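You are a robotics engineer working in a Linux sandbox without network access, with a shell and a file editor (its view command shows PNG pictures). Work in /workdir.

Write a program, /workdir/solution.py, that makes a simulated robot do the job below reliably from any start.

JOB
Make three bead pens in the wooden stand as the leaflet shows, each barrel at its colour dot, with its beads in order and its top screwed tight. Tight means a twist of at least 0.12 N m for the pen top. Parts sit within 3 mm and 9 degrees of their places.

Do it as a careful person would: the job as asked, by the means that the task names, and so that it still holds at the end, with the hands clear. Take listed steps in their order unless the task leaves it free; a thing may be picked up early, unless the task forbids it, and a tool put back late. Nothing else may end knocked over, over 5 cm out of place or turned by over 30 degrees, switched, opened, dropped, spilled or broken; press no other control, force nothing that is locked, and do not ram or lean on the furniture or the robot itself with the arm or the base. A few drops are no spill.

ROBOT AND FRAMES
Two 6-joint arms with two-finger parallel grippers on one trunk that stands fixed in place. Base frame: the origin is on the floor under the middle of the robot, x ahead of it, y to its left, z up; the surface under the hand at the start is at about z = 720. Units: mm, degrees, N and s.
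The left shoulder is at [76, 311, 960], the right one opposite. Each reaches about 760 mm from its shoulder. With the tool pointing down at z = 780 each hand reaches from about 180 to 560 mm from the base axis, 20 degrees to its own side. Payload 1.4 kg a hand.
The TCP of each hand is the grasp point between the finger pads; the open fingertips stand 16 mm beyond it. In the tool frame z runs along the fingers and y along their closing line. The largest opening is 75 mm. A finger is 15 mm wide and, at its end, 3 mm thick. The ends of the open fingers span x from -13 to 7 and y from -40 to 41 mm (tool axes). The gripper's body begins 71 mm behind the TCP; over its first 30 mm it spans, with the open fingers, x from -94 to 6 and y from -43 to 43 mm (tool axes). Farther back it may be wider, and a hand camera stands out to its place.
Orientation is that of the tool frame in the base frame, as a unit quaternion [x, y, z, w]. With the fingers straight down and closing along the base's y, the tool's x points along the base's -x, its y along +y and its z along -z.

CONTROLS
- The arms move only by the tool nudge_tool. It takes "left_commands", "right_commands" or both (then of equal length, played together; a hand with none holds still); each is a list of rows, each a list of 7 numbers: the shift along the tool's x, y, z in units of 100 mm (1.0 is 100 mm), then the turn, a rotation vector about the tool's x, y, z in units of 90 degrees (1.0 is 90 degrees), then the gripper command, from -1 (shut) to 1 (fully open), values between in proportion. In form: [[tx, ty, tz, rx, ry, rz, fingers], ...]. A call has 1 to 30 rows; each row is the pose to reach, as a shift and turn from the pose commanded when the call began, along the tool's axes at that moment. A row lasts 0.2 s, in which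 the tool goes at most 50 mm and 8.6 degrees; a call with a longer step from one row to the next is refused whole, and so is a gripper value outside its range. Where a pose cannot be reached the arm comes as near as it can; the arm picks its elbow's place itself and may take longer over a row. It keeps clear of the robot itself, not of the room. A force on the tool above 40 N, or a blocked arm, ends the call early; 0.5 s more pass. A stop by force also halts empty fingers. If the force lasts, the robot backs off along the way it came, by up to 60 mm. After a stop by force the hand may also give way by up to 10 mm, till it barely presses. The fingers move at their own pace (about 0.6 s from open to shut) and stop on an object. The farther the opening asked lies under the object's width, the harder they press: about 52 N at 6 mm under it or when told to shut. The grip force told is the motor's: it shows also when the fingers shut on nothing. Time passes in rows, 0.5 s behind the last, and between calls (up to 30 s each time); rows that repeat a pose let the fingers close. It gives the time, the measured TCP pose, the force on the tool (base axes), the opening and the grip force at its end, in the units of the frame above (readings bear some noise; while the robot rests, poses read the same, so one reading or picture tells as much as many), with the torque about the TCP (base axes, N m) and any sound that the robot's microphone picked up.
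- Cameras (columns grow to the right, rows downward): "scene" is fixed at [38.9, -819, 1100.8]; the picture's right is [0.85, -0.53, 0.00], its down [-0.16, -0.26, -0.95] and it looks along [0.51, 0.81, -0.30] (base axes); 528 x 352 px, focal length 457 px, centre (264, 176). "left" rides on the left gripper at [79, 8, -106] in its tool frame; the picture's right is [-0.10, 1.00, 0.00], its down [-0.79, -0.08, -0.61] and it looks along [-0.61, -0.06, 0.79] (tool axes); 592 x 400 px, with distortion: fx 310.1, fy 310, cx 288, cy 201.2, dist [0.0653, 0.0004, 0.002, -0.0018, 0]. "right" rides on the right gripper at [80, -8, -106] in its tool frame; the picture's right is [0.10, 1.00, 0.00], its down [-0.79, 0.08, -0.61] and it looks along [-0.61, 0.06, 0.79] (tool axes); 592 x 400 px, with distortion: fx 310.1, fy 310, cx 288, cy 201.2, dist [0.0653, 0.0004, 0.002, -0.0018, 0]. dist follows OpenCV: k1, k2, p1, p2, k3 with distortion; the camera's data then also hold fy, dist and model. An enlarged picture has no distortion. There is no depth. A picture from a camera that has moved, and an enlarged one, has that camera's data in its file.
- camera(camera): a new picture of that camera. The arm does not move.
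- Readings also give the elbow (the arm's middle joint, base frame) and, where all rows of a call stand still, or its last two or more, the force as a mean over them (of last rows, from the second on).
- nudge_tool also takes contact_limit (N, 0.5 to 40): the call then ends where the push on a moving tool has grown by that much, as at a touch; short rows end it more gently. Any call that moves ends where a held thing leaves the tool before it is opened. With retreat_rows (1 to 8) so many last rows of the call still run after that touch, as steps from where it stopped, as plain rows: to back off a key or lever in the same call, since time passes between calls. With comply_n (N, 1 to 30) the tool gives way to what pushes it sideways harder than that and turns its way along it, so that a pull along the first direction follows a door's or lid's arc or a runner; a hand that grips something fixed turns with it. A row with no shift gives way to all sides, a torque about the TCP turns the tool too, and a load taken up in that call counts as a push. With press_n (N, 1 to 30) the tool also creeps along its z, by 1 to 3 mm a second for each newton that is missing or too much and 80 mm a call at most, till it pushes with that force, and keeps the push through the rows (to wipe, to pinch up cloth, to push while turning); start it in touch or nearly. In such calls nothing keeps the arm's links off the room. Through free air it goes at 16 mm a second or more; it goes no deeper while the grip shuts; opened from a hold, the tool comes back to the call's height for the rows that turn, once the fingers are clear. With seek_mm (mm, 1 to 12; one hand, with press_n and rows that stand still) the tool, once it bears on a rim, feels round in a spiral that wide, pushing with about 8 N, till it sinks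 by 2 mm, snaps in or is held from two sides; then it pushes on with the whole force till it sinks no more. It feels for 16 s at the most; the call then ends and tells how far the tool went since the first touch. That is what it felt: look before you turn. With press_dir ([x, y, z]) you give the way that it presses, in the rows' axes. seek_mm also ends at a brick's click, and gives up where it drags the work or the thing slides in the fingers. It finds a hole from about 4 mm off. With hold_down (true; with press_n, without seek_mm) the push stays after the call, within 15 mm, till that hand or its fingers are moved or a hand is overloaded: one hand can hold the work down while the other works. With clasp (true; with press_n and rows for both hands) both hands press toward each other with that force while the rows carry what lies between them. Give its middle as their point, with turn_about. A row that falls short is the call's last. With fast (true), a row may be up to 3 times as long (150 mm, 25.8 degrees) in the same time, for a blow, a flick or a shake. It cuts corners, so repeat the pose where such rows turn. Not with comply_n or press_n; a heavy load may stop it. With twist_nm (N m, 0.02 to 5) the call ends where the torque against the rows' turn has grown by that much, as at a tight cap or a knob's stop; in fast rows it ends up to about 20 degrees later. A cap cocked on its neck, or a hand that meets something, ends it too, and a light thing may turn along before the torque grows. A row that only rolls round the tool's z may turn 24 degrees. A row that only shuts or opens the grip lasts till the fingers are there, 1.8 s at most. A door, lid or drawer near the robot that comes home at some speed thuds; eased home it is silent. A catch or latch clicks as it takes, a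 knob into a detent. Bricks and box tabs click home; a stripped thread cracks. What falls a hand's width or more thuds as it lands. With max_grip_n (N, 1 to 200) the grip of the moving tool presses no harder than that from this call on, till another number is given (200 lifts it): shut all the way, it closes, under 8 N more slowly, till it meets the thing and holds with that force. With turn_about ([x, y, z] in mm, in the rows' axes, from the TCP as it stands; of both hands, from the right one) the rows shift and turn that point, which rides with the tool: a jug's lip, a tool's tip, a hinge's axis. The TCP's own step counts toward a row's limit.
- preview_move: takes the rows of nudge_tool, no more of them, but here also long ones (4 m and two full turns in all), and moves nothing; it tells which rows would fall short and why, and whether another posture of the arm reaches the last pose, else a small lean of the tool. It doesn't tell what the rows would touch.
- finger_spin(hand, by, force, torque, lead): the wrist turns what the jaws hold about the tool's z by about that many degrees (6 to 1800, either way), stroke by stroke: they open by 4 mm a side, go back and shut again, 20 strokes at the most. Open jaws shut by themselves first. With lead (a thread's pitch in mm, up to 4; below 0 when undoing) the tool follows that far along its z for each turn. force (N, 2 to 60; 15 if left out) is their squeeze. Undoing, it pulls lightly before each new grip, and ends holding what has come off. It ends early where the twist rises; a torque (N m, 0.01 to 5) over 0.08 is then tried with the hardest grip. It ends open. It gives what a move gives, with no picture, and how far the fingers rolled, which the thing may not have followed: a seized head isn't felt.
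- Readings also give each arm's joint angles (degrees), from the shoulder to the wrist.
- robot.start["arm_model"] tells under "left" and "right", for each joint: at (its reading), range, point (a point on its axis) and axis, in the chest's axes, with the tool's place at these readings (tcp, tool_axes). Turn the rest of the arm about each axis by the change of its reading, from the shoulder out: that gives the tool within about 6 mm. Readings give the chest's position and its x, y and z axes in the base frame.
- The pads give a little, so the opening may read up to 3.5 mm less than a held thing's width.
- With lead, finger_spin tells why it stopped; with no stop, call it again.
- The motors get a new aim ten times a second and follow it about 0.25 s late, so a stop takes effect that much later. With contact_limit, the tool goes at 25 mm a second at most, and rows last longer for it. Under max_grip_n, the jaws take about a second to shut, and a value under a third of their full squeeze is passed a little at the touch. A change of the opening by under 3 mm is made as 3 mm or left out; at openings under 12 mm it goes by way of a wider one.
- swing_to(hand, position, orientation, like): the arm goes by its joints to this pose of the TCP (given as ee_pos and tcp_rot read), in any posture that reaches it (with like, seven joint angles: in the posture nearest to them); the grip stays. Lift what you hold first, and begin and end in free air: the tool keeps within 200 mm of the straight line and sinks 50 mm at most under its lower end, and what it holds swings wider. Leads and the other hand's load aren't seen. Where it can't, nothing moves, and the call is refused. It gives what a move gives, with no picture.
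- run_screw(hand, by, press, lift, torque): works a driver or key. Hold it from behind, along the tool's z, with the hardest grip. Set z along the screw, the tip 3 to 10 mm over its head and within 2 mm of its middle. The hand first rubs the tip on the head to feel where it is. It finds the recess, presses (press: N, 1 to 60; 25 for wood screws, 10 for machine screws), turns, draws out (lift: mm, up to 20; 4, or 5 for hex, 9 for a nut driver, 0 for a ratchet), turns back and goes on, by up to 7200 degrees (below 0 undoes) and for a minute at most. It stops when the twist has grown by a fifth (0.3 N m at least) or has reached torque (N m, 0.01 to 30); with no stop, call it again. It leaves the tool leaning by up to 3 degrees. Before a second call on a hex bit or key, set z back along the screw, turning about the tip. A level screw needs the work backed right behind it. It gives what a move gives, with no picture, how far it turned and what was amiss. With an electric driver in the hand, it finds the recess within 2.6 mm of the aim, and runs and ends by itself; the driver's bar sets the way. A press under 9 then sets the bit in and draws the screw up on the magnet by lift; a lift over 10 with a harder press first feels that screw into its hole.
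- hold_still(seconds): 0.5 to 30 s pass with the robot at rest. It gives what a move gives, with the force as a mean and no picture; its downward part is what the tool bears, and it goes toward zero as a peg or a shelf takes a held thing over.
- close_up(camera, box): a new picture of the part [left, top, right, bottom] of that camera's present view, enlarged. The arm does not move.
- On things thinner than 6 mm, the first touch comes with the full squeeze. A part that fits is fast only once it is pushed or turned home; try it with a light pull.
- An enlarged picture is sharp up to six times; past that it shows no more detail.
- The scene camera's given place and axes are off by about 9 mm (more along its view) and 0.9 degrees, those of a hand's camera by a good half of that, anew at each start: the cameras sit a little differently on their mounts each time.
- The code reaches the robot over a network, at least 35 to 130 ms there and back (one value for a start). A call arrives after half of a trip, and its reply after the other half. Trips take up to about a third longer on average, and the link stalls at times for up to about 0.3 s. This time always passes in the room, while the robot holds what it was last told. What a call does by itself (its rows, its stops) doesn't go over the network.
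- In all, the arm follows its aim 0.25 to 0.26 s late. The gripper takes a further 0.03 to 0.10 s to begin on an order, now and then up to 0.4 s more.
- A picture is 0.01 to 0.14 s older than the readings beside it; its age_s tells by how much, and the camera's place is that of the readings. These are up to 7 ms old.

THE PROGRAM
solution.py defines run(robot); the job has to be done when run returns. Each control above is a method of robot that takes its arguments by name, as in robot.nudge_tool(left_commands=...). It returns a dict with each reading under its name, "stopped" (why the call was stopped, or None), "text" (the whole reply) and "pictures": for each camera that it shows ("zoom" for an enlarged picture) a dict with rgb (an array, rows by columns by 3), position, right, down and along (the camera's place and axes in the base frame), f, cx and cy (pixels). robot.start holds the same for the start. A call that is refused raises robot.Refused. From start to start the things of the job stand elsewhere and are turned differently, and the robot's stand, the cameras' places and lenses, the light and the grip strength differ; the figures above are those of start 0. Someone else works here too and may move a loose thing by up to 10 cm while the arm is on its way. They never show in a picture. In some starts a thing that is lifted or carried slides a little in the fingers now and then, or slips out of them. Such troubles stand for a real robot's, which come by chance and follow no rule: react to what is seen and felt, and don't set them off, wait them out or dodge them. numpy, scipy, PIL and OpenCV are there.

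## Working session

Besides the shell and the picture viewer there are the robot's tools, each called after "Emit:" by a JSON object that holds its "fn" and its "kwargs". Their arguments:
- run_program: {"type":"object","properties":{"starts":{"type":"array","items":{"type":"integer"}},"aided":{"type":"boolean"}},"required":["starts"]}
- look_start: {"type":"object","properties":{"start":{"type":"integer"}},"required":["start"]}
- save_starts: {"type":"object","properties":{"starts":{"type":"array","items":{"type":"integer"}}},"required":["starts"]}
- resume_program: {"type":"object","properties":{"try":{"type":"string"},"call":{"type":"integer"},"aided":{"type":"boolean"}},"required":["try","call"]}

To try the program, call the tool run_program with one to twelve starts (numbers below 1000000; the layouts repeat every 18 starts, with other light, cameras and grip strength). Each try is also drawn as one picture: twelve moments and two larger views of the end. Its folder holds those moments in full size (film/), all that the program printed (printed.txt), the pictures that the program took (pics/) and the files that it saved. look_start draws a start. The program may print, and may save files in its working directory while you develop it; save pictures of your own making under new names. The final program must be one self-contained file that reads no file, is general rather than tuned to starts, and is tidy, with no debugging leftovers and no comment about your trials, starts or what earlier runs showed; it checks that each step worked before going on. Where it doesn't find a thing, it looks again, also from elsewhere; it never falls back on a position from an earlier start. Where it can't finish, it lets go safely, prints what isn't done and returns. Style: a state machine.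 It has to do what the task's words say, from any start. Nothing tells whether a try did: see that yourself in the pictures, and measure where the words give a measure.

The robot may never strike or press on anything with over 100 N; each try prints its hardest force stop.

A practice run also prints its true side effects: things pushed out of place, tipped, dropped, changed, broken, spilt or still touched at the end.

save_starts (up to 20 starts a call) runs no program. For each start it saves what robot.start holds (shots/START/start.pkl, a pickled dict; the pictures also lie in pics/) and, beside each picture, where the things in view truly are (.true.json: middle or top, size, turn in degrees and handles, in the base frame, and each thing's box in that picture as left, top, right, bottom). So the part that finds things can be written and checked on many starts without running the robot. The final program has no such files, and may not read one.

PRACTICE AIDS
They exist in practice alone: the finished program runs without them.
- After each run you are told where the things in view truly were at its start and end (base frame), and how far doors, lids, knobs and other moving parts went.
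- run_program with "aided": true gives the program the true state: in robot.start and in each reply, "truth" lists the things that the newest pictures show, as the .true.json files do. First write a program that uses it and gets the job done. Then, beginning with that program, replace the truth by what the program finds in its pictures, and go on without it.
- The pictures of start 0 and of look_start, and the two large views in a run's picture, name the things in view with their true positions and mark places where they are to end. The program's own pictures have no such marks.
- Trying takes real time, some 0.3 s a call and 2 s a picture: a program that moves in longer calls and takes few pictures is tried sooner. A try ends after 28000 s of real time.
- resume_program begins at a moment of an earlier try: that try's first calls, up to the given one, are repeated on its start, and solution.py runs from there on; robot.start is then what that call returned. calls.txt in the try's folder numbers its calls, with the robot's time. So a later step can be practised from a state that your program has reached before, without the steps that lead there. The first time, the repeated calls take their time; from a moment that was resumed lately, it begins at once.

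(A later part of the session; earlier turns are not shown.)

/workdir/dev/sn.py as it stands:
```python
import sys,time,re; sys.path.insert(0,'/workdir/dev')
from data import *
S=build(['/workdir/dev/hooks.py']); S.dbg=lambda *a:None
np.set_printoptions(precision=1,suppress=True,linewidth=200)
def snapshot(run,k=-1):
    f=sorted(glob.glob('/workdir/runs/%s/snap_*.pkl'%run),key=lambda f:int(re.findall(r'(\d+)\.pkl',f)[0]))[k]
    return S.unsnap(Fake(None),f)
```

```bash
cd /workdir; sed -n 872,975p runs/046_start141/dbg.txt | cut -c1-170 | grep -v "STATE\|check\|merit"; grep -n "stance\|TROUBLE\|TIGHT\|CUT\|centre" runs/046_start159/dbg.txt | tail -50 | cut -c1-170
```

```text
2169 stance right 10.00 40.00 -30.00 -70.00
2176   side 0.80 [5.4 1.1] 0.64 [ 2.5 -0. ]
2179 holder shift [2.1 2.6 0.1] own [ 0.   2.5 -0.6] [-0.   0.8  1.2] 9.20 51.10 [-0.4  0.3 -0.2]
2184   top 0.64 [3.9 0.1]
2188   top 0.35 [2.2 3.2]
2192   top 0.72 [ 4.4 -0.9]
2192   centre [-3.1 -3.2 -1. ] [np.float64(0.0), np.float64(-0.2), np.float64(-0.0), np.float64(0.2)]
2231 CUT first -36.62 [-0.8 -4.9 -5. ] [-1.9 -1.3 -4.6] [25.4 39.4 79.8 20.4 82.7 -7.3]
2247 stroke [-1.4 -9.   4.3] 27 M 0.09 w 20.7 [-5.7 -0.6 -0.6] -44.62 -70.00 []
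2247 CUT last -70.00
2249 TROUBLE the left hand has no room to turn
2264 pen moved pink [-1.4 -1.9  0. ]
2264 pen moved teal [ 0.8 -2.  -0. ]
2268 stance left -30.00 50.00 80.00 50.00
2275   side 0.90 [-6.1  3. ] 0.96 [-0.7  0.4]
2286 holder shift [ 4.7 -2.9 -1.3] own [ 0.7 -2.6 -2.6] [0.1 0.1 0.3] 9.20 51.50 [0.5 0.6 0.4]
2291   top 0.69 [-4.   0.5]
2295   top 0.71 [ 0.4 -1.5]
2299   top 0.67 [-1.8 -0.6]
2299   centre [ 0.7  7.  -2.2] [np.float64(0.7), np.float64(-1.1), np.float64(-0.2), np.float64(1.7), np.float64(-0.2), np.float64(-0.5)]
2311 stroke [ -3.2  -8.4 -13.6] 30 M 0.41 w 21.1 [ 4.8  0.9 -2.1] 80.00 50.00 []
2311 CUT last 50.00
2317 stroke [-0.1 -1.8 -5.1] 22 M 0.06 w 21.2 [ 3.5  1.5 -1. ] 80.00 58.00 []
2321 stroke [2.4 0.2 0.1] 22 M 0.09 w 21.2 [ 5.6  2.7 -0.3] 80.00 58.00 []
2327 stroke [-0.6  0.2  1.9] 22 M 0.07 w 11.1 [5.2 1.9 0.7] 80.00 58.00 []
2337 stroke [-1.2 -1.1  1.2] 22 M 0.05 w 11.1 [ 0.  -2.  -0.6] 80.00 58.00 []
2341 stroke [-0.7 -0.7  2.1] 21 M 0.09 w 11.1 [4.4 1.7 1.2] 80.00 58.00 []
2345 stroke [-0.9 -0.6  1.3] 22 M 0.04 w 11.2 [2.4 1.1 0.9] 80.00 58.00 []
2349 stroke [-0.3  0.  -0.3] 22 M 0.09 w 11.1 [4.1 2.1 1. ] 80.00 58.00 []
2355 stroke [-1.3 -2.1  0.1] 22 M 0.08 w 11.2 [3.3 1.5 1.4] 80.00 58.00 []
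2361 stroke [-0.8 -0.9 -1.4] 22 M 0.10 w 11.1 [ 1.3 -0.3  1.1] 80.00 58.00 []
2365 stroke [-0.2 -0.5  0.8] 22 M 0.08 w 11.2 [4.  1.6 1.8] 80.00 58.00 []
2369 stroke [-0.4 -1.2 -0.9] 22 M 0.11 w 11.1 [3.2 1.7 1.1] 80.00 58.00 []
2373 stroke [-0.  -1.3  0.1] 22 M 0.11 w 11.2 [3.3 1.4 1.1] 80.00 58.00 []
2377 stroke [-0.3 -0.7  0.7] 22 M 0.12 w 11.1 [3.4 1.2 1.2] 80.00 58.00 []
2381 stroke [-0.7 -1.1  2.1] 22 M 0.05 w 11.2 [-0.1  0.2  1.8] 80.00 58.00 []
2393 CUT first 80.00 [2.9 1.3 2.1] [0.9 0.5 6.6] [ 27.   62.6  42.8  41.5  53.5 -39.9]
2397 TROUBLE the right hand has no room to turn
2411 pen moved pink [-2.6 -1.9  0. ]
2411 pen moved teal [ 0.1 -1.1 -0. ]
2411 pen moved purple [-2.5 -2.  -0. ]
2415 stance right 20.00 40.00 -10.00 -60.00
2423   side 0.78 [7.5 0.7] 0.70 [ 2.4 -1.2]
2430 holder shift [3.8 4.3 1.4] own [-0.3  4.  -0. ] [0.3 0.5 0.9] 9.20 51.10 [ 0.1 -0.7  0.5]
2435   top 0.77 [ 1.3 -0.4]
2439   top 0.35 [6.7 3.9]
2443   top 0.77 [ 1.1 -1.7]
2443   centre [-1.4 -0.3 -0.8] [np.float64(0.1), np.float64(-0.6), np.float64(0.0), np.float64(0.6)]
2481 stroke [-0.6 -8.4  5.9] 51 M 0.07 w 21.1 [-5.3  0.6 -0.9] -10.00 -60.00 []
2481 CUT last -60.00
2489 stroke [ 0.8 -7.   3.6] 43 M 0.09 w 21.1 [-4.9  0.2 -0.1] -10.00 -52.00 []
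2489 CUT last -52.00
2500 stroke [1.  1.6 0. ] -0 M 0.03 w 21.1 [-0.6  1.5 -0.4] -10.00 -6.76 []
2502 TROUBLE the left hand has no room to turn
2518 pen moved pink [-2.9 -1.9  0. ]
2518 pen moved teal [ 0.1 -0.8 -0. ]
2518 pen moved purple [-2.7 -1.  -0. ]
2522 stance right 30.00 45.00 -10.00 -80.00
2529   side 0.87 [7.7 0.5] 0.75 [ 1.8 -1.2]
2535 holder shift [5.3 2.5 0.3] own [ 0.3  2.1 -1.4] [-0.4 -0.1 -0.7] 9.20 50.60 [-0.6 -0.7 -0.3]
2540   top 0.61 [ 1.  -0.3]
2544   top 0.32 [ 4.7 -9.7]
2548   top 0.75 [ 0.9 -1.9]
2548   centre [-1.1 -0.2 -1.1] [np.float64(0.1), np.float64(-0.7), np.float64(0.0), np.float64(0.7)]
2580 stroke [-1.1 -2.8 -1.4] 71 M 0.06 w 21.2 [-6.   0.8 -0.3] -10.00 -80.00 []
2582 CUT first -10.00 [  3.2 -27.1   4.7] [  3.2 -27.1   4.7] [ 28.4  37.6  85.7  16.9 105.3  13. ]
2586 CUT first -18.00 [  0.1 -22.4   4. ] [  0.1 -22.4   4. ] [26.9 37.2 86.3 15.  98.2  6.4]
2590 CUT first -26.00 [ -4.  -16.6   2.4] [ -4.  -16.6   2.4] [25.6 37.5 85.8 14.1 91.4 -0.2]
2594 CUT first -34.00 [ -4.6 -11.6   3.2] [ -4.6 -11.6   3.2] [24.  38.  85.3 14.  82.7 -7.9]
2610 stroke [ 3.3 -3.   1.5] 38 M 0.16 w 21.4 [-5.4  2.1 -1.1] -42.00 -80.00 []
2624 stroke [ 0.  -0.1  2.6] 39 M 0.14 w 21.4 [-3.9  2.7 -1.1] -42.00 -80.00 []
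2626 CUT first -42.00 [-0.2 -8.1  0.6] [-0.2 -8.1  0.6] [ 23.5  37.7  85.1  15.1  78.2 -13.1]
2636 stroke [ 0.9  2.1 -0.3] 30 M 0.20 w 10.9 [-2.5  3.8 -0.1] -50.00 -80.00 []
2650 stroke [-0.7  1.  -0.4] 30 M 0.16 w 10.9 [-1.7  2.1  0.7] -50.00 -80.00 []
2662 CUT first -50.00 [ 2.2  5.8 -5.7] [ 1.8  5.7 -3.9] [ 22.5  39.1  82.2  17.4  70.2 -19.8]
2666 CUT first -58.00 [ 0.5 13.3 -5.8] [ 0.5 13.3 -5.8] [ 21.9  41.6  77.2  22.1  63.4 -27.4]
2670 TROUBLE the left hand has no room to turn
195: 428 TROUBLE the pink part is not on the pink pen
210: 564 TROUBLE no pink part is to be found
223: 702 TROUBLE no pink part is to be found
234: 834 TROUBLE no pink part is to be found
452:1194 TROUBLE the top part did not come between the fingers
499:1262 stance right 30.00 40.00 -10.00 -70.00
505:1291   centre [-2.2  0.2  0.4] [np.float64(-0.0), np.float64(0.0), np.float64(0.0), np.float64(-0.0)]
507:1335 CUT first -10.00 [  6.6 -28.4   8.1] [  6.6 -28.4   8.1] [ 27.1  41.1  77.   28.1 103.3  13. ]
508:1339 CUT first -18.00 [  3.2 -24.    8.7] [  3.2 -24.    8.7] [25.9 41.1 77.1 26.5 96.7  5.9]
509:1343 CUT first -26.00 [  1.  -19.3   8.3] [  1.  -19.3   8.3] [24.8 41.5 76.5 26.2 90.6 -0.9]
510:1347 CUT first -34.00 [  0.4 -13.6   6.3] [  0.4 -13.6   6.3] [23.7 42.2 74.7 27.5 83.8 -7.7]
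514:1391 CUT first -42.00 [-0.3 -7.7  3.3] [-0.3 -7.7  3.3] [ 22.9  42.2  74.7  27.   77.7 -15.4]
519:1439 CUT first -50.00 [ 0.2  7.9 -5.2] [ 0.2  7.9 -5.2] [ 22.9  44.   69.7  31.   71.8 -21.4]
520:1443 TROUBLE the left hand has no room to turn
532:1461 stance left -30.00 50.00 80.00 50.00
538:1488   centre [ 2.3  5.6 -4.3] [np.float64(-0.5), np.float64(-1.2), np.float64(-0.5), np.float64(1.2), np.float64(1.1), np.float64(0.1)]
540:1502 CUT last 50.00
542:1510 CUT last 58.00
543:1512 TROUBLE the right hand has no room to turn
555:1530 stance right 20.00 35.00 -10.00 -70.00
561:1557   centre [-3.1 -1.7  0.3] [np.float64(0.0), np.float64(-0.5), np.float64(0.0), np.float64(0.4)]
564:1587 CUT first -10.00 [ -3.7 -17.2   0.9] [ -3.7 -17.2   0.9] [ 27.2  46.   65.8  36.5 101.2  14.6]
565:1591 CUT first -18.00 [ -1.4 -31.    5.7] [ -1.4 -31.    5.7] [25.4 45.1 67.8 36.1 97.5  6.4]
566:1595 CUT first -26.00 [ -4.7 -18.7   2. ] [ -4.7 -18.7   2. ] [25.  44.9 67.9 34.1 91.4 -0.2]
567:1599 CUT first -34.00 [ -3.6 -18.2   2.1] [ -3.6 -18.2   2.1] [24.1 45.1 67.5 34.8 86.5 -7.4]
568:1603 CUT first -42.00 [ -3.3 -16.    2.2] [ -3.3 -16.    2.2] [ 23.3  45.9  66.   36.4  81.6 -14.6]
571:1635 TROUBLE the left hand has no room to turn
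583:1653 stance right 40.00 40.00 10.00 -80.00
589:1676   centre [ 4.7  1.4 -0.4] [np.float64(0.1), np.float64(-0.5), np.float64(0.1), np.float64(0.4)]
591:1694 CUT first 10.00 [ 14.9 -30.3   8.1] [ 14.9 -30.3   8.1] [ 29.7  46.9  66.1  40.7 116.3  31.7]
592:1698 CUT first 2.00 [ 11.  -26.4   8.4] [ 11.  -26.4   8.4] [ 28.7  44.9  70.   35.  110.7  23.7]
593:1702 CUT first -6.00 [  7.6 -22.2   8.2] [  7.6 -22.2   8.2] [ 27.7  44.1  71.7  31.7 105.1  16.5]
594:1706 CUT first -14.00 [  4.4 -17.7   9. ] [  4.4 -17.7   9. ] [26.6 43.6 72.9 29.1 99.2  9.4]
605:1772 CUT first -22.00 [ 1.4 -7.   3.7] [ 1.4 -7.   3.7] [25.4 42.1 75.6 24.5 90.9  1.4]
617:1832 CUT twist -80.00 1147.47 0.18
619:1836 CUT twist -72.00 1188.74 0.19
622:1844 CUT twist -64.00 1255.19 0.20
624:1848 CUT twist -56.00 1280.45 0.19
626:1852 CUT twist -48.00 1298.07 0.18
627:1854 TROUBLE the left hand has no room to turn
639:1872 stance right 30.00 40.00 -10.00 -70.00
645:1896   centre [ 4.3  2.3 -1.8] [np.float64(0.1), np.float64(-0.5), np.float64(0.0), np.float64(0.6)]
647:1906 CUT first -10.00 [  0.6 -16.4   2.5] [  0.6 -16.4   2.5] [ 26.9  42.5  74.7  26.6 101.5  13.7]
648:1910 CUT first -18.00 [  0.1 -17.1   4.4] [  0.1 -17.1   4.4] [25.6 42.2 75.5 25.4 95.8  6.4]
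649:1914 CUT first -26.00 [  0.5 -14.2   4.7] [  0.5 -14.2   4.7] [24.4 42.2 75.5 25.3 89.4 -0.8]
655:1954 CUT first -34.00 [ 2.  -7.9  3.9] [ 2.  -7.9  3.9] [23.4 42.4 75.2 25.4 82.3 -8.8]
657:1968 TIGHT teal 1432.05 0.22 0.07
663:1980 stance right 90.00 50.00 -20.00 -70.00
669:2005   centre [-1.6 -4.3  0.9] [np.float64(-0.1), np.float64(-0.8), np.float64(-0.2), np.float64(0.0), np.float64(0.3), np.float64(0.7)]
705:2201 TIGHT purple 1575.57 0.20 0.09
```

```bash
cd /workdir; ls pics | head -30; ls start0/pics
```

```text
m.png
rights.png
scenes0.png
scenes1.png
000_left.json
000_left.png
000_right.json
000_right.png
000_scene.json
000_scene.png
```

View /workdir/start0/pics/000_scene.png

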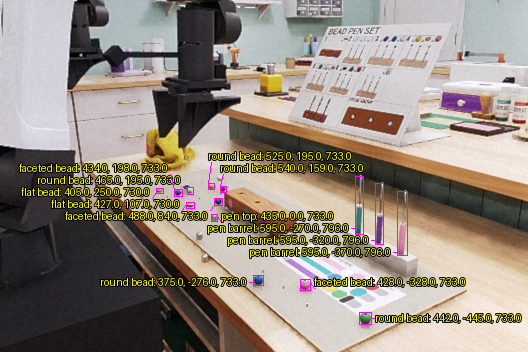

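```bash
cd /workdir; ls runs/046_start141 | grep -v snap_; ls runs/046_start141/film; ls runs/046_start141/pics | head -20; sed -n 1,12p runs/046_start141/printed.txt; ls runs/046_start141/*.pkl | tr '\n' ' '
```

```text
calls.txt
dbg.txt
film
film.png
log.pkl
pics
printed.txt
solution.py
00_0s.png
01_93s.png
02_193s.png
03_393s.png
04_759s.png
05_1046s.png
06_1290s.png
07_1767s.png
08_2409s.png
09_2964s.png
10_3471s.png
11_3978s.png
000_left.json
000_left.png
000_right.json
000_right.png
000_scene.json
000_scene.png
005_zoom.json
005_zoom.png
006_zoom.json
006_zoom.png
010_zoom.json
010_zoom.png
011_zoom.json
011_zoom.png
016_zoom.json
016_zoom.png
017_zoom.json
017_zoom.png
018_zoom.json
018_zoom.png
Trouble at 1314 s: the top part did not come between the fingers
Trouble at 1905 s: the fingers did not stay on the top of the teal pen
Trouble at 2284 s: the fingers did not stay on the top of the teal pen
Trouble at 2482 s: the left hand has no room to turn
Trouble at 2603 s: the left hand has no room to turn
Trouble at 2770 s: the left hand has no room to turn
Trouble at 2944 s: the left hand has no room to turn
Trouble at 3063 s: the left hand has no room to turn
Trouble at 3248 s: the right hand has no room to turn
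Trouble at 3379 s: the left hand has no room to turn
Trouble at 3585 s: the left hand has no room to turn
ABORT too many troubles
runs/046_start141/log.pkl runs/046_start141/snap_1003.pkl runs/046_start141/snap_1076.pkl runs/046_start141/snap_1288.pkl runs/046_start141/snap_138.pkl runs/046_start141/snap_1399.pkl runs/046_start141/snap_1477.pkl runs/046_start141/snap_1517.pkl runs/046_start141/snap_1656.pkl runs/046_start141/snap_172.pkl runs/046_start141/snap_1799.pkl runs/046_start141/snap_1893.pkl runs/046_start141/snap_200.pkl runs/046_start141/snap_2028.pkl runs/046_start141/snap_2168.pkl runs/046_start141/snap_2267.pkl runs/046_start141/snap_2414.pkl runs/046_start141/snap_248.pkl runs/046_start141/snap_2521.pkl runs/046_start141/snap_2687.pkl runs/046_start141/snap_286.pkl runs/046_start141/snap_336.pkl runs/046_start141/snap_382.pkl runs/046_start141/snap_437.pkl runs/046_start141/snap_493.pkl runs/046_start141/snap_562.pkl runs/046_start141/snap_619.pkl runs/046_start141/snap_662.pkl runs/046_start141/snap_732.pkl runs/046_start141/snap_781.pkl runs/046_start141/snap_834.pkl runs/046_start141/snap_876.pkl runs/046_start141/snap_92.pkl runs/046_start141/snap_951.pkl 
```

```bash
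cd /workdir/dev; cp -r ../src src_046; time python3 st3.py > /tmp/st3_old.txt; cat /tmp/st3_old.txt; grep -h "^Done" ../runs/04[56]_*/printed.txt | awk '{print $(NF-1)}' | sort -n | tr '\n' ' '; cat ed.py
```

```text
140 1432 1477 1521 1535 1541 1544 1547 1564 1566 1566 1576 1581 1587 1593 1596 1597 1604 1605 1607 1608 1608 1609 1614 1615 1617 1618 1619 1619 1620 1620 1622 1623 1640 1641 1641 1642 1645 1651 1653 1655 1659 1698 1753 1775 1828 1936 2271 2542 2556 def sub(p,pairs):
    p='/workdir/src/'+p; s=open(p).read()
    for a,b in pairs:
        assert s.count(a)==1,(p,a,s.count(a))
        s=s.replace(a,b)
    open(p,'w').write(s)
def between(p,start,end,new):
    p='/workdir/src/'+p; s=open(p).read(); a=s.index(start); b=s.index(end,a) if end else len(s)
    open(p,'w').write(s[:a]+new+s[b:])Traceback (most recent call last):
  File "/workdir/dev/st3.py", line 16, in <module>
    out.append('%s%4d t%2d %4d..%4d m%4.1f'%(a.holder.side[0],a.yaw,a.tilt,a.first,a.last,M[0])+gap(room,pen,a) if a else 'none %.1f'%M[0])
               ~~~~~~~~~~~~~~~~~~~~~~~~~~~~^~~~~~~~~~~~~~~~~~~~~~~~~~~~~~~~~~~~~~~~~~~~~~~~~~~~
TypeError: only length-1 arrays can be converted to Python scalars

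real	0m12.297s
user	0m11.944s
sys	0m0.307s
```

```bash
cd /workdir/dev; cat data.py; cat sn.py; grep -n "def fit_outline" -A42 ../src/30_find.py; grep -n "class Patch" -A62 ../src/20_view.py; sed -n 150,196p ../runs/046_start159/dbg.txt | cut -c1-170
```

```text
import sys,pickle,glob,json,os
import numpy as np
from PIL import Image
sys.path.insert(0,'/workdir')
def build(extra=()):
    src=''.join(open(f).read() for f in sorted(glob.glob('/workdir/src/[0-8]*.py'))+list(extra))
    open('/tmp/S_%d.py'%os.getpid(),'w').write(src)
    import importlib.util
    sp=importlib.util.spec_from_file_location('S','/tmp/S_%d.py'%os.getpid()); m=importlib.util.module_from_spec(sp); sys.modules['S']=m; sp.loader.exec_module(m)
    return m
class Fake:
    class Refused(Exception): pass
    def __init__(s,start): s.start=start
def truth(n):
    out={}
    for f in glob.glob('/workdir/shots/%d/pics/*.true.json'%(n%18)):
        for t in json.load(open(f))['things']:
            out[(t['name'],tuple(t['centre']))]=t
    return list(out.values())
def load(S,folder,own=False):
    L=pickle.load(open(folder+'/log.pkl','rb'))
    for pic in L['start']['pictures'].values():
        if pic['rgb'] is None: pic['rgb']=np.zeros((400,592,3),np.uint8)
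    robot=Fake(L['start'])
    arms={h:S.Arm(robot,h) for h in ('left','right')}
    files=sorted(glob.glob(folder+'/pics/*_zoom.png'),key=lambda f:int(os.path.basename(f).split('_')[0]))
    views=[]
    for f,v in zip(files[-len(L['views']):],L['views']):
        pic=dict(v['pic'],rgb=np.array(Image.open(f).convert('RGB')))
        if own: arms[v['side']].errors=v['errors']; arms[v['side']].white=v['white']
        w=S.View(arms[v['side']],v['q'],pic); w.tag=v['tag']; w.file=f; w.width=v['width']; w.meta=v
        views.append(w)
    return L,arms,views
def calibrated(S,n):
    L,arms,views=load(S,'/workdir/runs/011_start%d'%n)
    for h in arms: arms[h].white=S.mat_colour([v for v in views if v.arm.side==h and v.tag=='wide'])
    seen=[]; tips=[]
    for v in views:
        if v.tag=='tips': tips+=[S.fingertip(v,s,v.width) for s in (-1,1)]
        else: seen+=S.sockets(v)+(S.upright_beads(v))
    for gate in (1000,8):
        cal=S.Calibration(list(arms.values()))
        for s in tips:
            if s: cal.add(s,None,0.1)
        marks=[]
        for s in seen:
            if gate>100 and s.kind in('white','gold'): continue
            s.view.place(); s.anchor=s.view.on_level(s.pixel,s.anchor[2])
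            near=[m for k,m in marks if k==s.kind and np.linalg.norm(m.at-s.anchor)<gate]
            if not near: marks.append((s.kind,S.Mark(s.anchor,0.3))); near=[marks[-1][1]]
            cal.add(s,near[0],0.4 if s.view.tag=='tile' else 0.6)
        cal.solve(12)
    for v in views: v.place()
    return arms,views,marks,cal
import sys,time,re; sys.path.insert(0,'/workdir/dev')
from data import *
S=build(['/workdir/dev/hooks.py']); S.dbg=lambda *a:None
np.set_printoptions(precision=1,suppress=True,linewidth=200)
def snapshot(run,k=-1):
    f=sorted(glob.glob('/workdir/runs/%s/snap_*.pkl'%run),key=lambda f:int(re.findall(r'(\d+)\.pkl',f)[0]))[k]
    return S.unsnap(Fake(None),f)
72:def fit_outline(patch, centre, shape, reach, axis=UP):
73-    """The shift, the score and the facing at which a part's outline fits best."""
74-    facings = np.arange(0, 60, 10) if shape is FACETED and abs(axis[2]) > 0.9 else [heading(axis)]
75-    return max((patch.match(*rim(patch.flat(centre + shape.hull(facing) @ frame(axis).T)), reach) + (facing,)
76-                for facing in facings), key=lambda fit: fit[1])
77-
78-
79-def fit_pair(patch, hulls, reach):
80-    """The shift and the score at which the common outline of two things fits best."""
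81-    rims = [np.array(rim(patch.flat(hull))) for hull in hulls]
82-    bare = [own[:, beyond(other, own[0]) > 0] for own, other in zip(rims, rims[::-1])]
83-    return patch.match(*np.hstack(bare), reach)
84-
85-
86-def body_colour(patch, place, radius):
87-    return np.median(patch.sample(place + np.vstack([circle(k * radius)[:, :2] for k in (0.4, 0.6, 0.8)])), 0)
88-
89-
90-def upright_bead(view, mouth):
91-    """The bead whose hole shows near mouth, or None."""
92-    patch = Patch(view, mouth, (20, 22))
93-    place, depth = hole_in(patch, mouth, BORE, 1.5)
94-    if depth < 0.5:
95-        return None
96-    pixel, best = patch.pixel(place), None
97-    colour = body_colour(patch, place + patch.flat(mouth - 5 * UP), 6.5)
98-    for kind, (shape, reference) in KINDS.items():
99-        gap = colour_gap(colour, reference)
100-        if gap < 0.45 and shape is not CAP:
101-            anchor = view.on_level(pixel, MAT_Z + shape.height / 2 + shape.mouth)
102-            score = fit_outline(patch, anchor - shape.mouth * UP, shape, 0.75)[1] - 0.35 * gap
103-            if best is None or score > best.score:
104-                best = Seen(kind, view, pixel, anchor, score, UP)
105-    return best if best and best.score > 0.3 and view.shows(best.anchor - 4 * UP, 6) else None
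106-
107-
108-def upright_beads(view):
109-    beads = (upright_bead(view, mouth) for mouth in dark_spots(view, MAT_Z + 12, BORE, 0.25)[:25])
110-    return [bead for bead in beads if bead]
111-
112-
113-def part_near(view, kind, centre, reach):
114-    """A part of this kind that lies any way up, by its outline and its colour; or None."""
82:class Patch:
83-    """The part of a view round a point, seen square on, upright and at a fixed scale.
84-
85-    Places in it are given in mm to the right of and above that point.
86-    """
87-
88-    def __init__(self, view, point, half=(20.0, 20.0), detail=4.0):
89-        self.view, self.point, self.detail = view, point, detail
90-        self.distance = np.linalg.norm(point - view.at)
91-        self.along = (point - view.at) / self.distance
92-        self.right = unit(np.cross(self.along, UP))
93-        self.up = np.cross(self.right, self.along)
94-        self.middle = np.rint(np.array(half) * detail)
95-        self.image = view.warp(self.room(self.middle * [-1, 1] / detail), self.right / detail,
96-                               -self.up / detail, 2 * self.middle + 1)
97-
98-    def room(self, places):
99-        return self.point + places[..., :1] * self.right + places[..., 1:] * self.up
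100-
101-    def flat(self, points):
102-        out = points - self.view.at
103-        return np.stack([out @ self.right, out @ self.up], -1) * (self.distance / (out @ self.along))[..., None]
104-
105-    def pixel(self, places):
106-        return self.view.project(self.room(places))
107-
108-    def sample(self, places, image=None):
109-        image = self.image if image is None else image
110-        grid = np.float32(self.middle + places * [1, -1] * self.detail).reshape(1, -1, 2)
111-        values = cv2.remap(image, grid, None, cv2.INTER_LINEAR, borderMode=cv2.BORDER_REPLICATE)
112-        return values.reshape(places.shape[:-1] + image.shape[2:])
113-
114-    def blurred(self, mm):
115-        return cv2.GaussianBlur(self.image, (0, 0), mm * self.detail)
116-
117-    def shifted(self, image, places, reach):
118-        """For each place the square of the image round it."""
119-        span = int(reach * self.detail)
120-        padded = np.pad(image, [(span, span)] * 2 + [(0, 0)] * (image.ndim - 2), mode="edge")
121-        at = np.clip(np.rint(self.middle + places * [1, -1] * self.detail), 0, 2 * self.middle).astype(int)
122-        return np.array([padded[row:row + 2 * span + 1, column:column + 2 * span + 1] for column, row in at])
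123-
124-    def summit(self, score):
125-        """The shift at which a square of scores is highest, and that score."""
126-        at, best = summit(score)
127-        return (at - len(score) // 2) * [1, -1] / self.detail, best
128-
129-    @cached_property
130-    def slopes(self):
131-        """The structure tensor of the colours (right-right, right-up, up-up)."""
132-        down, across = np.gradient(self.blurred(1 / self.detail) * self.detail, axis=(0, 1))
133-        return np.stack([(across * across).mean(-1), -(across * down).mean(-1), (down * down).mean(-1)], -1)
134-
135-    def outside(self, places):
136-        """An image that is 0 within a polygon and 1 outside it."""
137-        mask = np.ones(self.image.shape[:2], np.float32)
138-        return cv2.fillPoly(mask, [np.int32(np.rint(self.middle + places * [1, -1] * self.detail))], 0)
139-
140-    def edges(self, places, normals, reach, faint=0.04):
141-        """For each place and each shift, how clear an edge with that place's normal shows there."""
142-        xx, xy, yy = np.moveaxis(self.shifted(self.slopes, places, reach), -1, 0)
143-        nx, ny = np.float32(normals).T[:, :, None, None]
144-        square = nx * nx * xx + 2 * nx * ny * xy + ny * ny * yy
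 346 confirm by outline pink 0.61 0.32
 346 confirm pink 0.61 [-1.9  1.1  0. ]
 354 low pink 0.70 [ 0.1 -0.2] 1.53
 354   miss [-6.9 -1.3  0. ]
 364 low pink 0.65 [-0.1 -1.3] 1.69
 364   miss [-4.5  0.5  0. ]
 373 low pink 0.67 [ 0.  -1.8] 1.86
 373   miss [-1.1  0.   0. ]
 374 grip 15.10 18.50
 376 STATE place pink pink 563.00
 385   held own 0.56 fingers 0.84 [-7.   1.4] arc 0.61 [-1.3  0.9] depth -1.4
 385   rod right 0.82 0.00 []
 385   rod left 0.83 0.00 []
 385   measure [-3.2  6.2  1.4] hold [-1.7 -0.5 -1.2] tip [-2.2  1.6 -0.6] rel [ 1.6  3.9 14.6] res [-0.2]
 387   hover was 4.6
 390   held own 0.51 fingers 0.77 [-6.4  2.3] arc 1.54 [0.1 0.3] depth 0.1
 390   rod right 0.80 0.00 []
 390   rod left 0.83 0.00 []
 390   measure [-2.6  5.9  2.4] hold [-4.5 -0.  -3.2] tip [-1.1  2.3 -0.5] rel [ 1.3 -1.5  8.8] res [-0.7]
 392   hover was 1.1
 394   held own 0.49 fingers 0.74 [-6.8  0.5] arc 0.96 [-0.6 -0.1] depth -0.6
 394   rod right 0.78 2.00 []
 394   rod left 0.83 2.00 []
 394   measure [-3.3  6.   0.4] hold [-4.   0.9 -3.7] tip [-1.7  2.2 -0.5] rel [1.7 0.9 4. ] res []
 397   hover was 1.6
 399   held own 0.50 fingers 0.75 [-6.2  0.7] arc 1.29 [ 1.2 -0. ] depth 1.3
 399   rod right 0.79 0.00 []
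 399   rod left 0.80 0.00 []
 399   measure [-2.9  5.4  0.6] hold [-4.9  0.9 -2. ] tip [-1.2  2.  -1.1] rel [ 3.1 -2.   5.3] res [0.4]
 401   hover was 2.8
 403   held own 0.52 fingers 0.75 [-6.2  1.4] arc 1.50 [ 0.7 -0.1] depth 0.8
 403   rod right 0.80 0.00 []
 403   rod left 0.78 0.00 []
 403   measure [-2.7  5.5  1.3] hold [-4.7  0.9 -2.5] tip [-1.3  2.2 -0.9] rel [ 1.7 -0.2  6.7] res [-0.7]
 405  sunk 17.66 -12.72 [-1.9  0.8  1.1]
 407   held own 0.44 fingers 0.81 [-6.3  1.2] arc 0.52 [0.6 0.7] depth 0.6
 407   rod right 0.85 22.50 []
 407   rod left 0.81 20.50 []
 407   measure [-2.8  5.6  1.1] hold [-1.   0.8 -0.7] tip [-1.7  3.3 -0.9] rel [ -2.2   0.8 -17.3] res []
 409 STATE check pink pink 605.10
 410 check pink 0.15 [-6.5 -1.8] gap 0.30
 414 check pink 0.16 [ 1.7 -2.1] gap 0.32
 419 check pink 0.17 [-1.4 -2.4] gap 0.29
 423 check pink 0.16 [-0. -3.] gap 0.30
 428 check pink 0.14 [-5.4 -2.1] gap 0.30
 428 TROUBLE the pink part is not on the pink pen
 428 STATE recover pink pink 652.00
```

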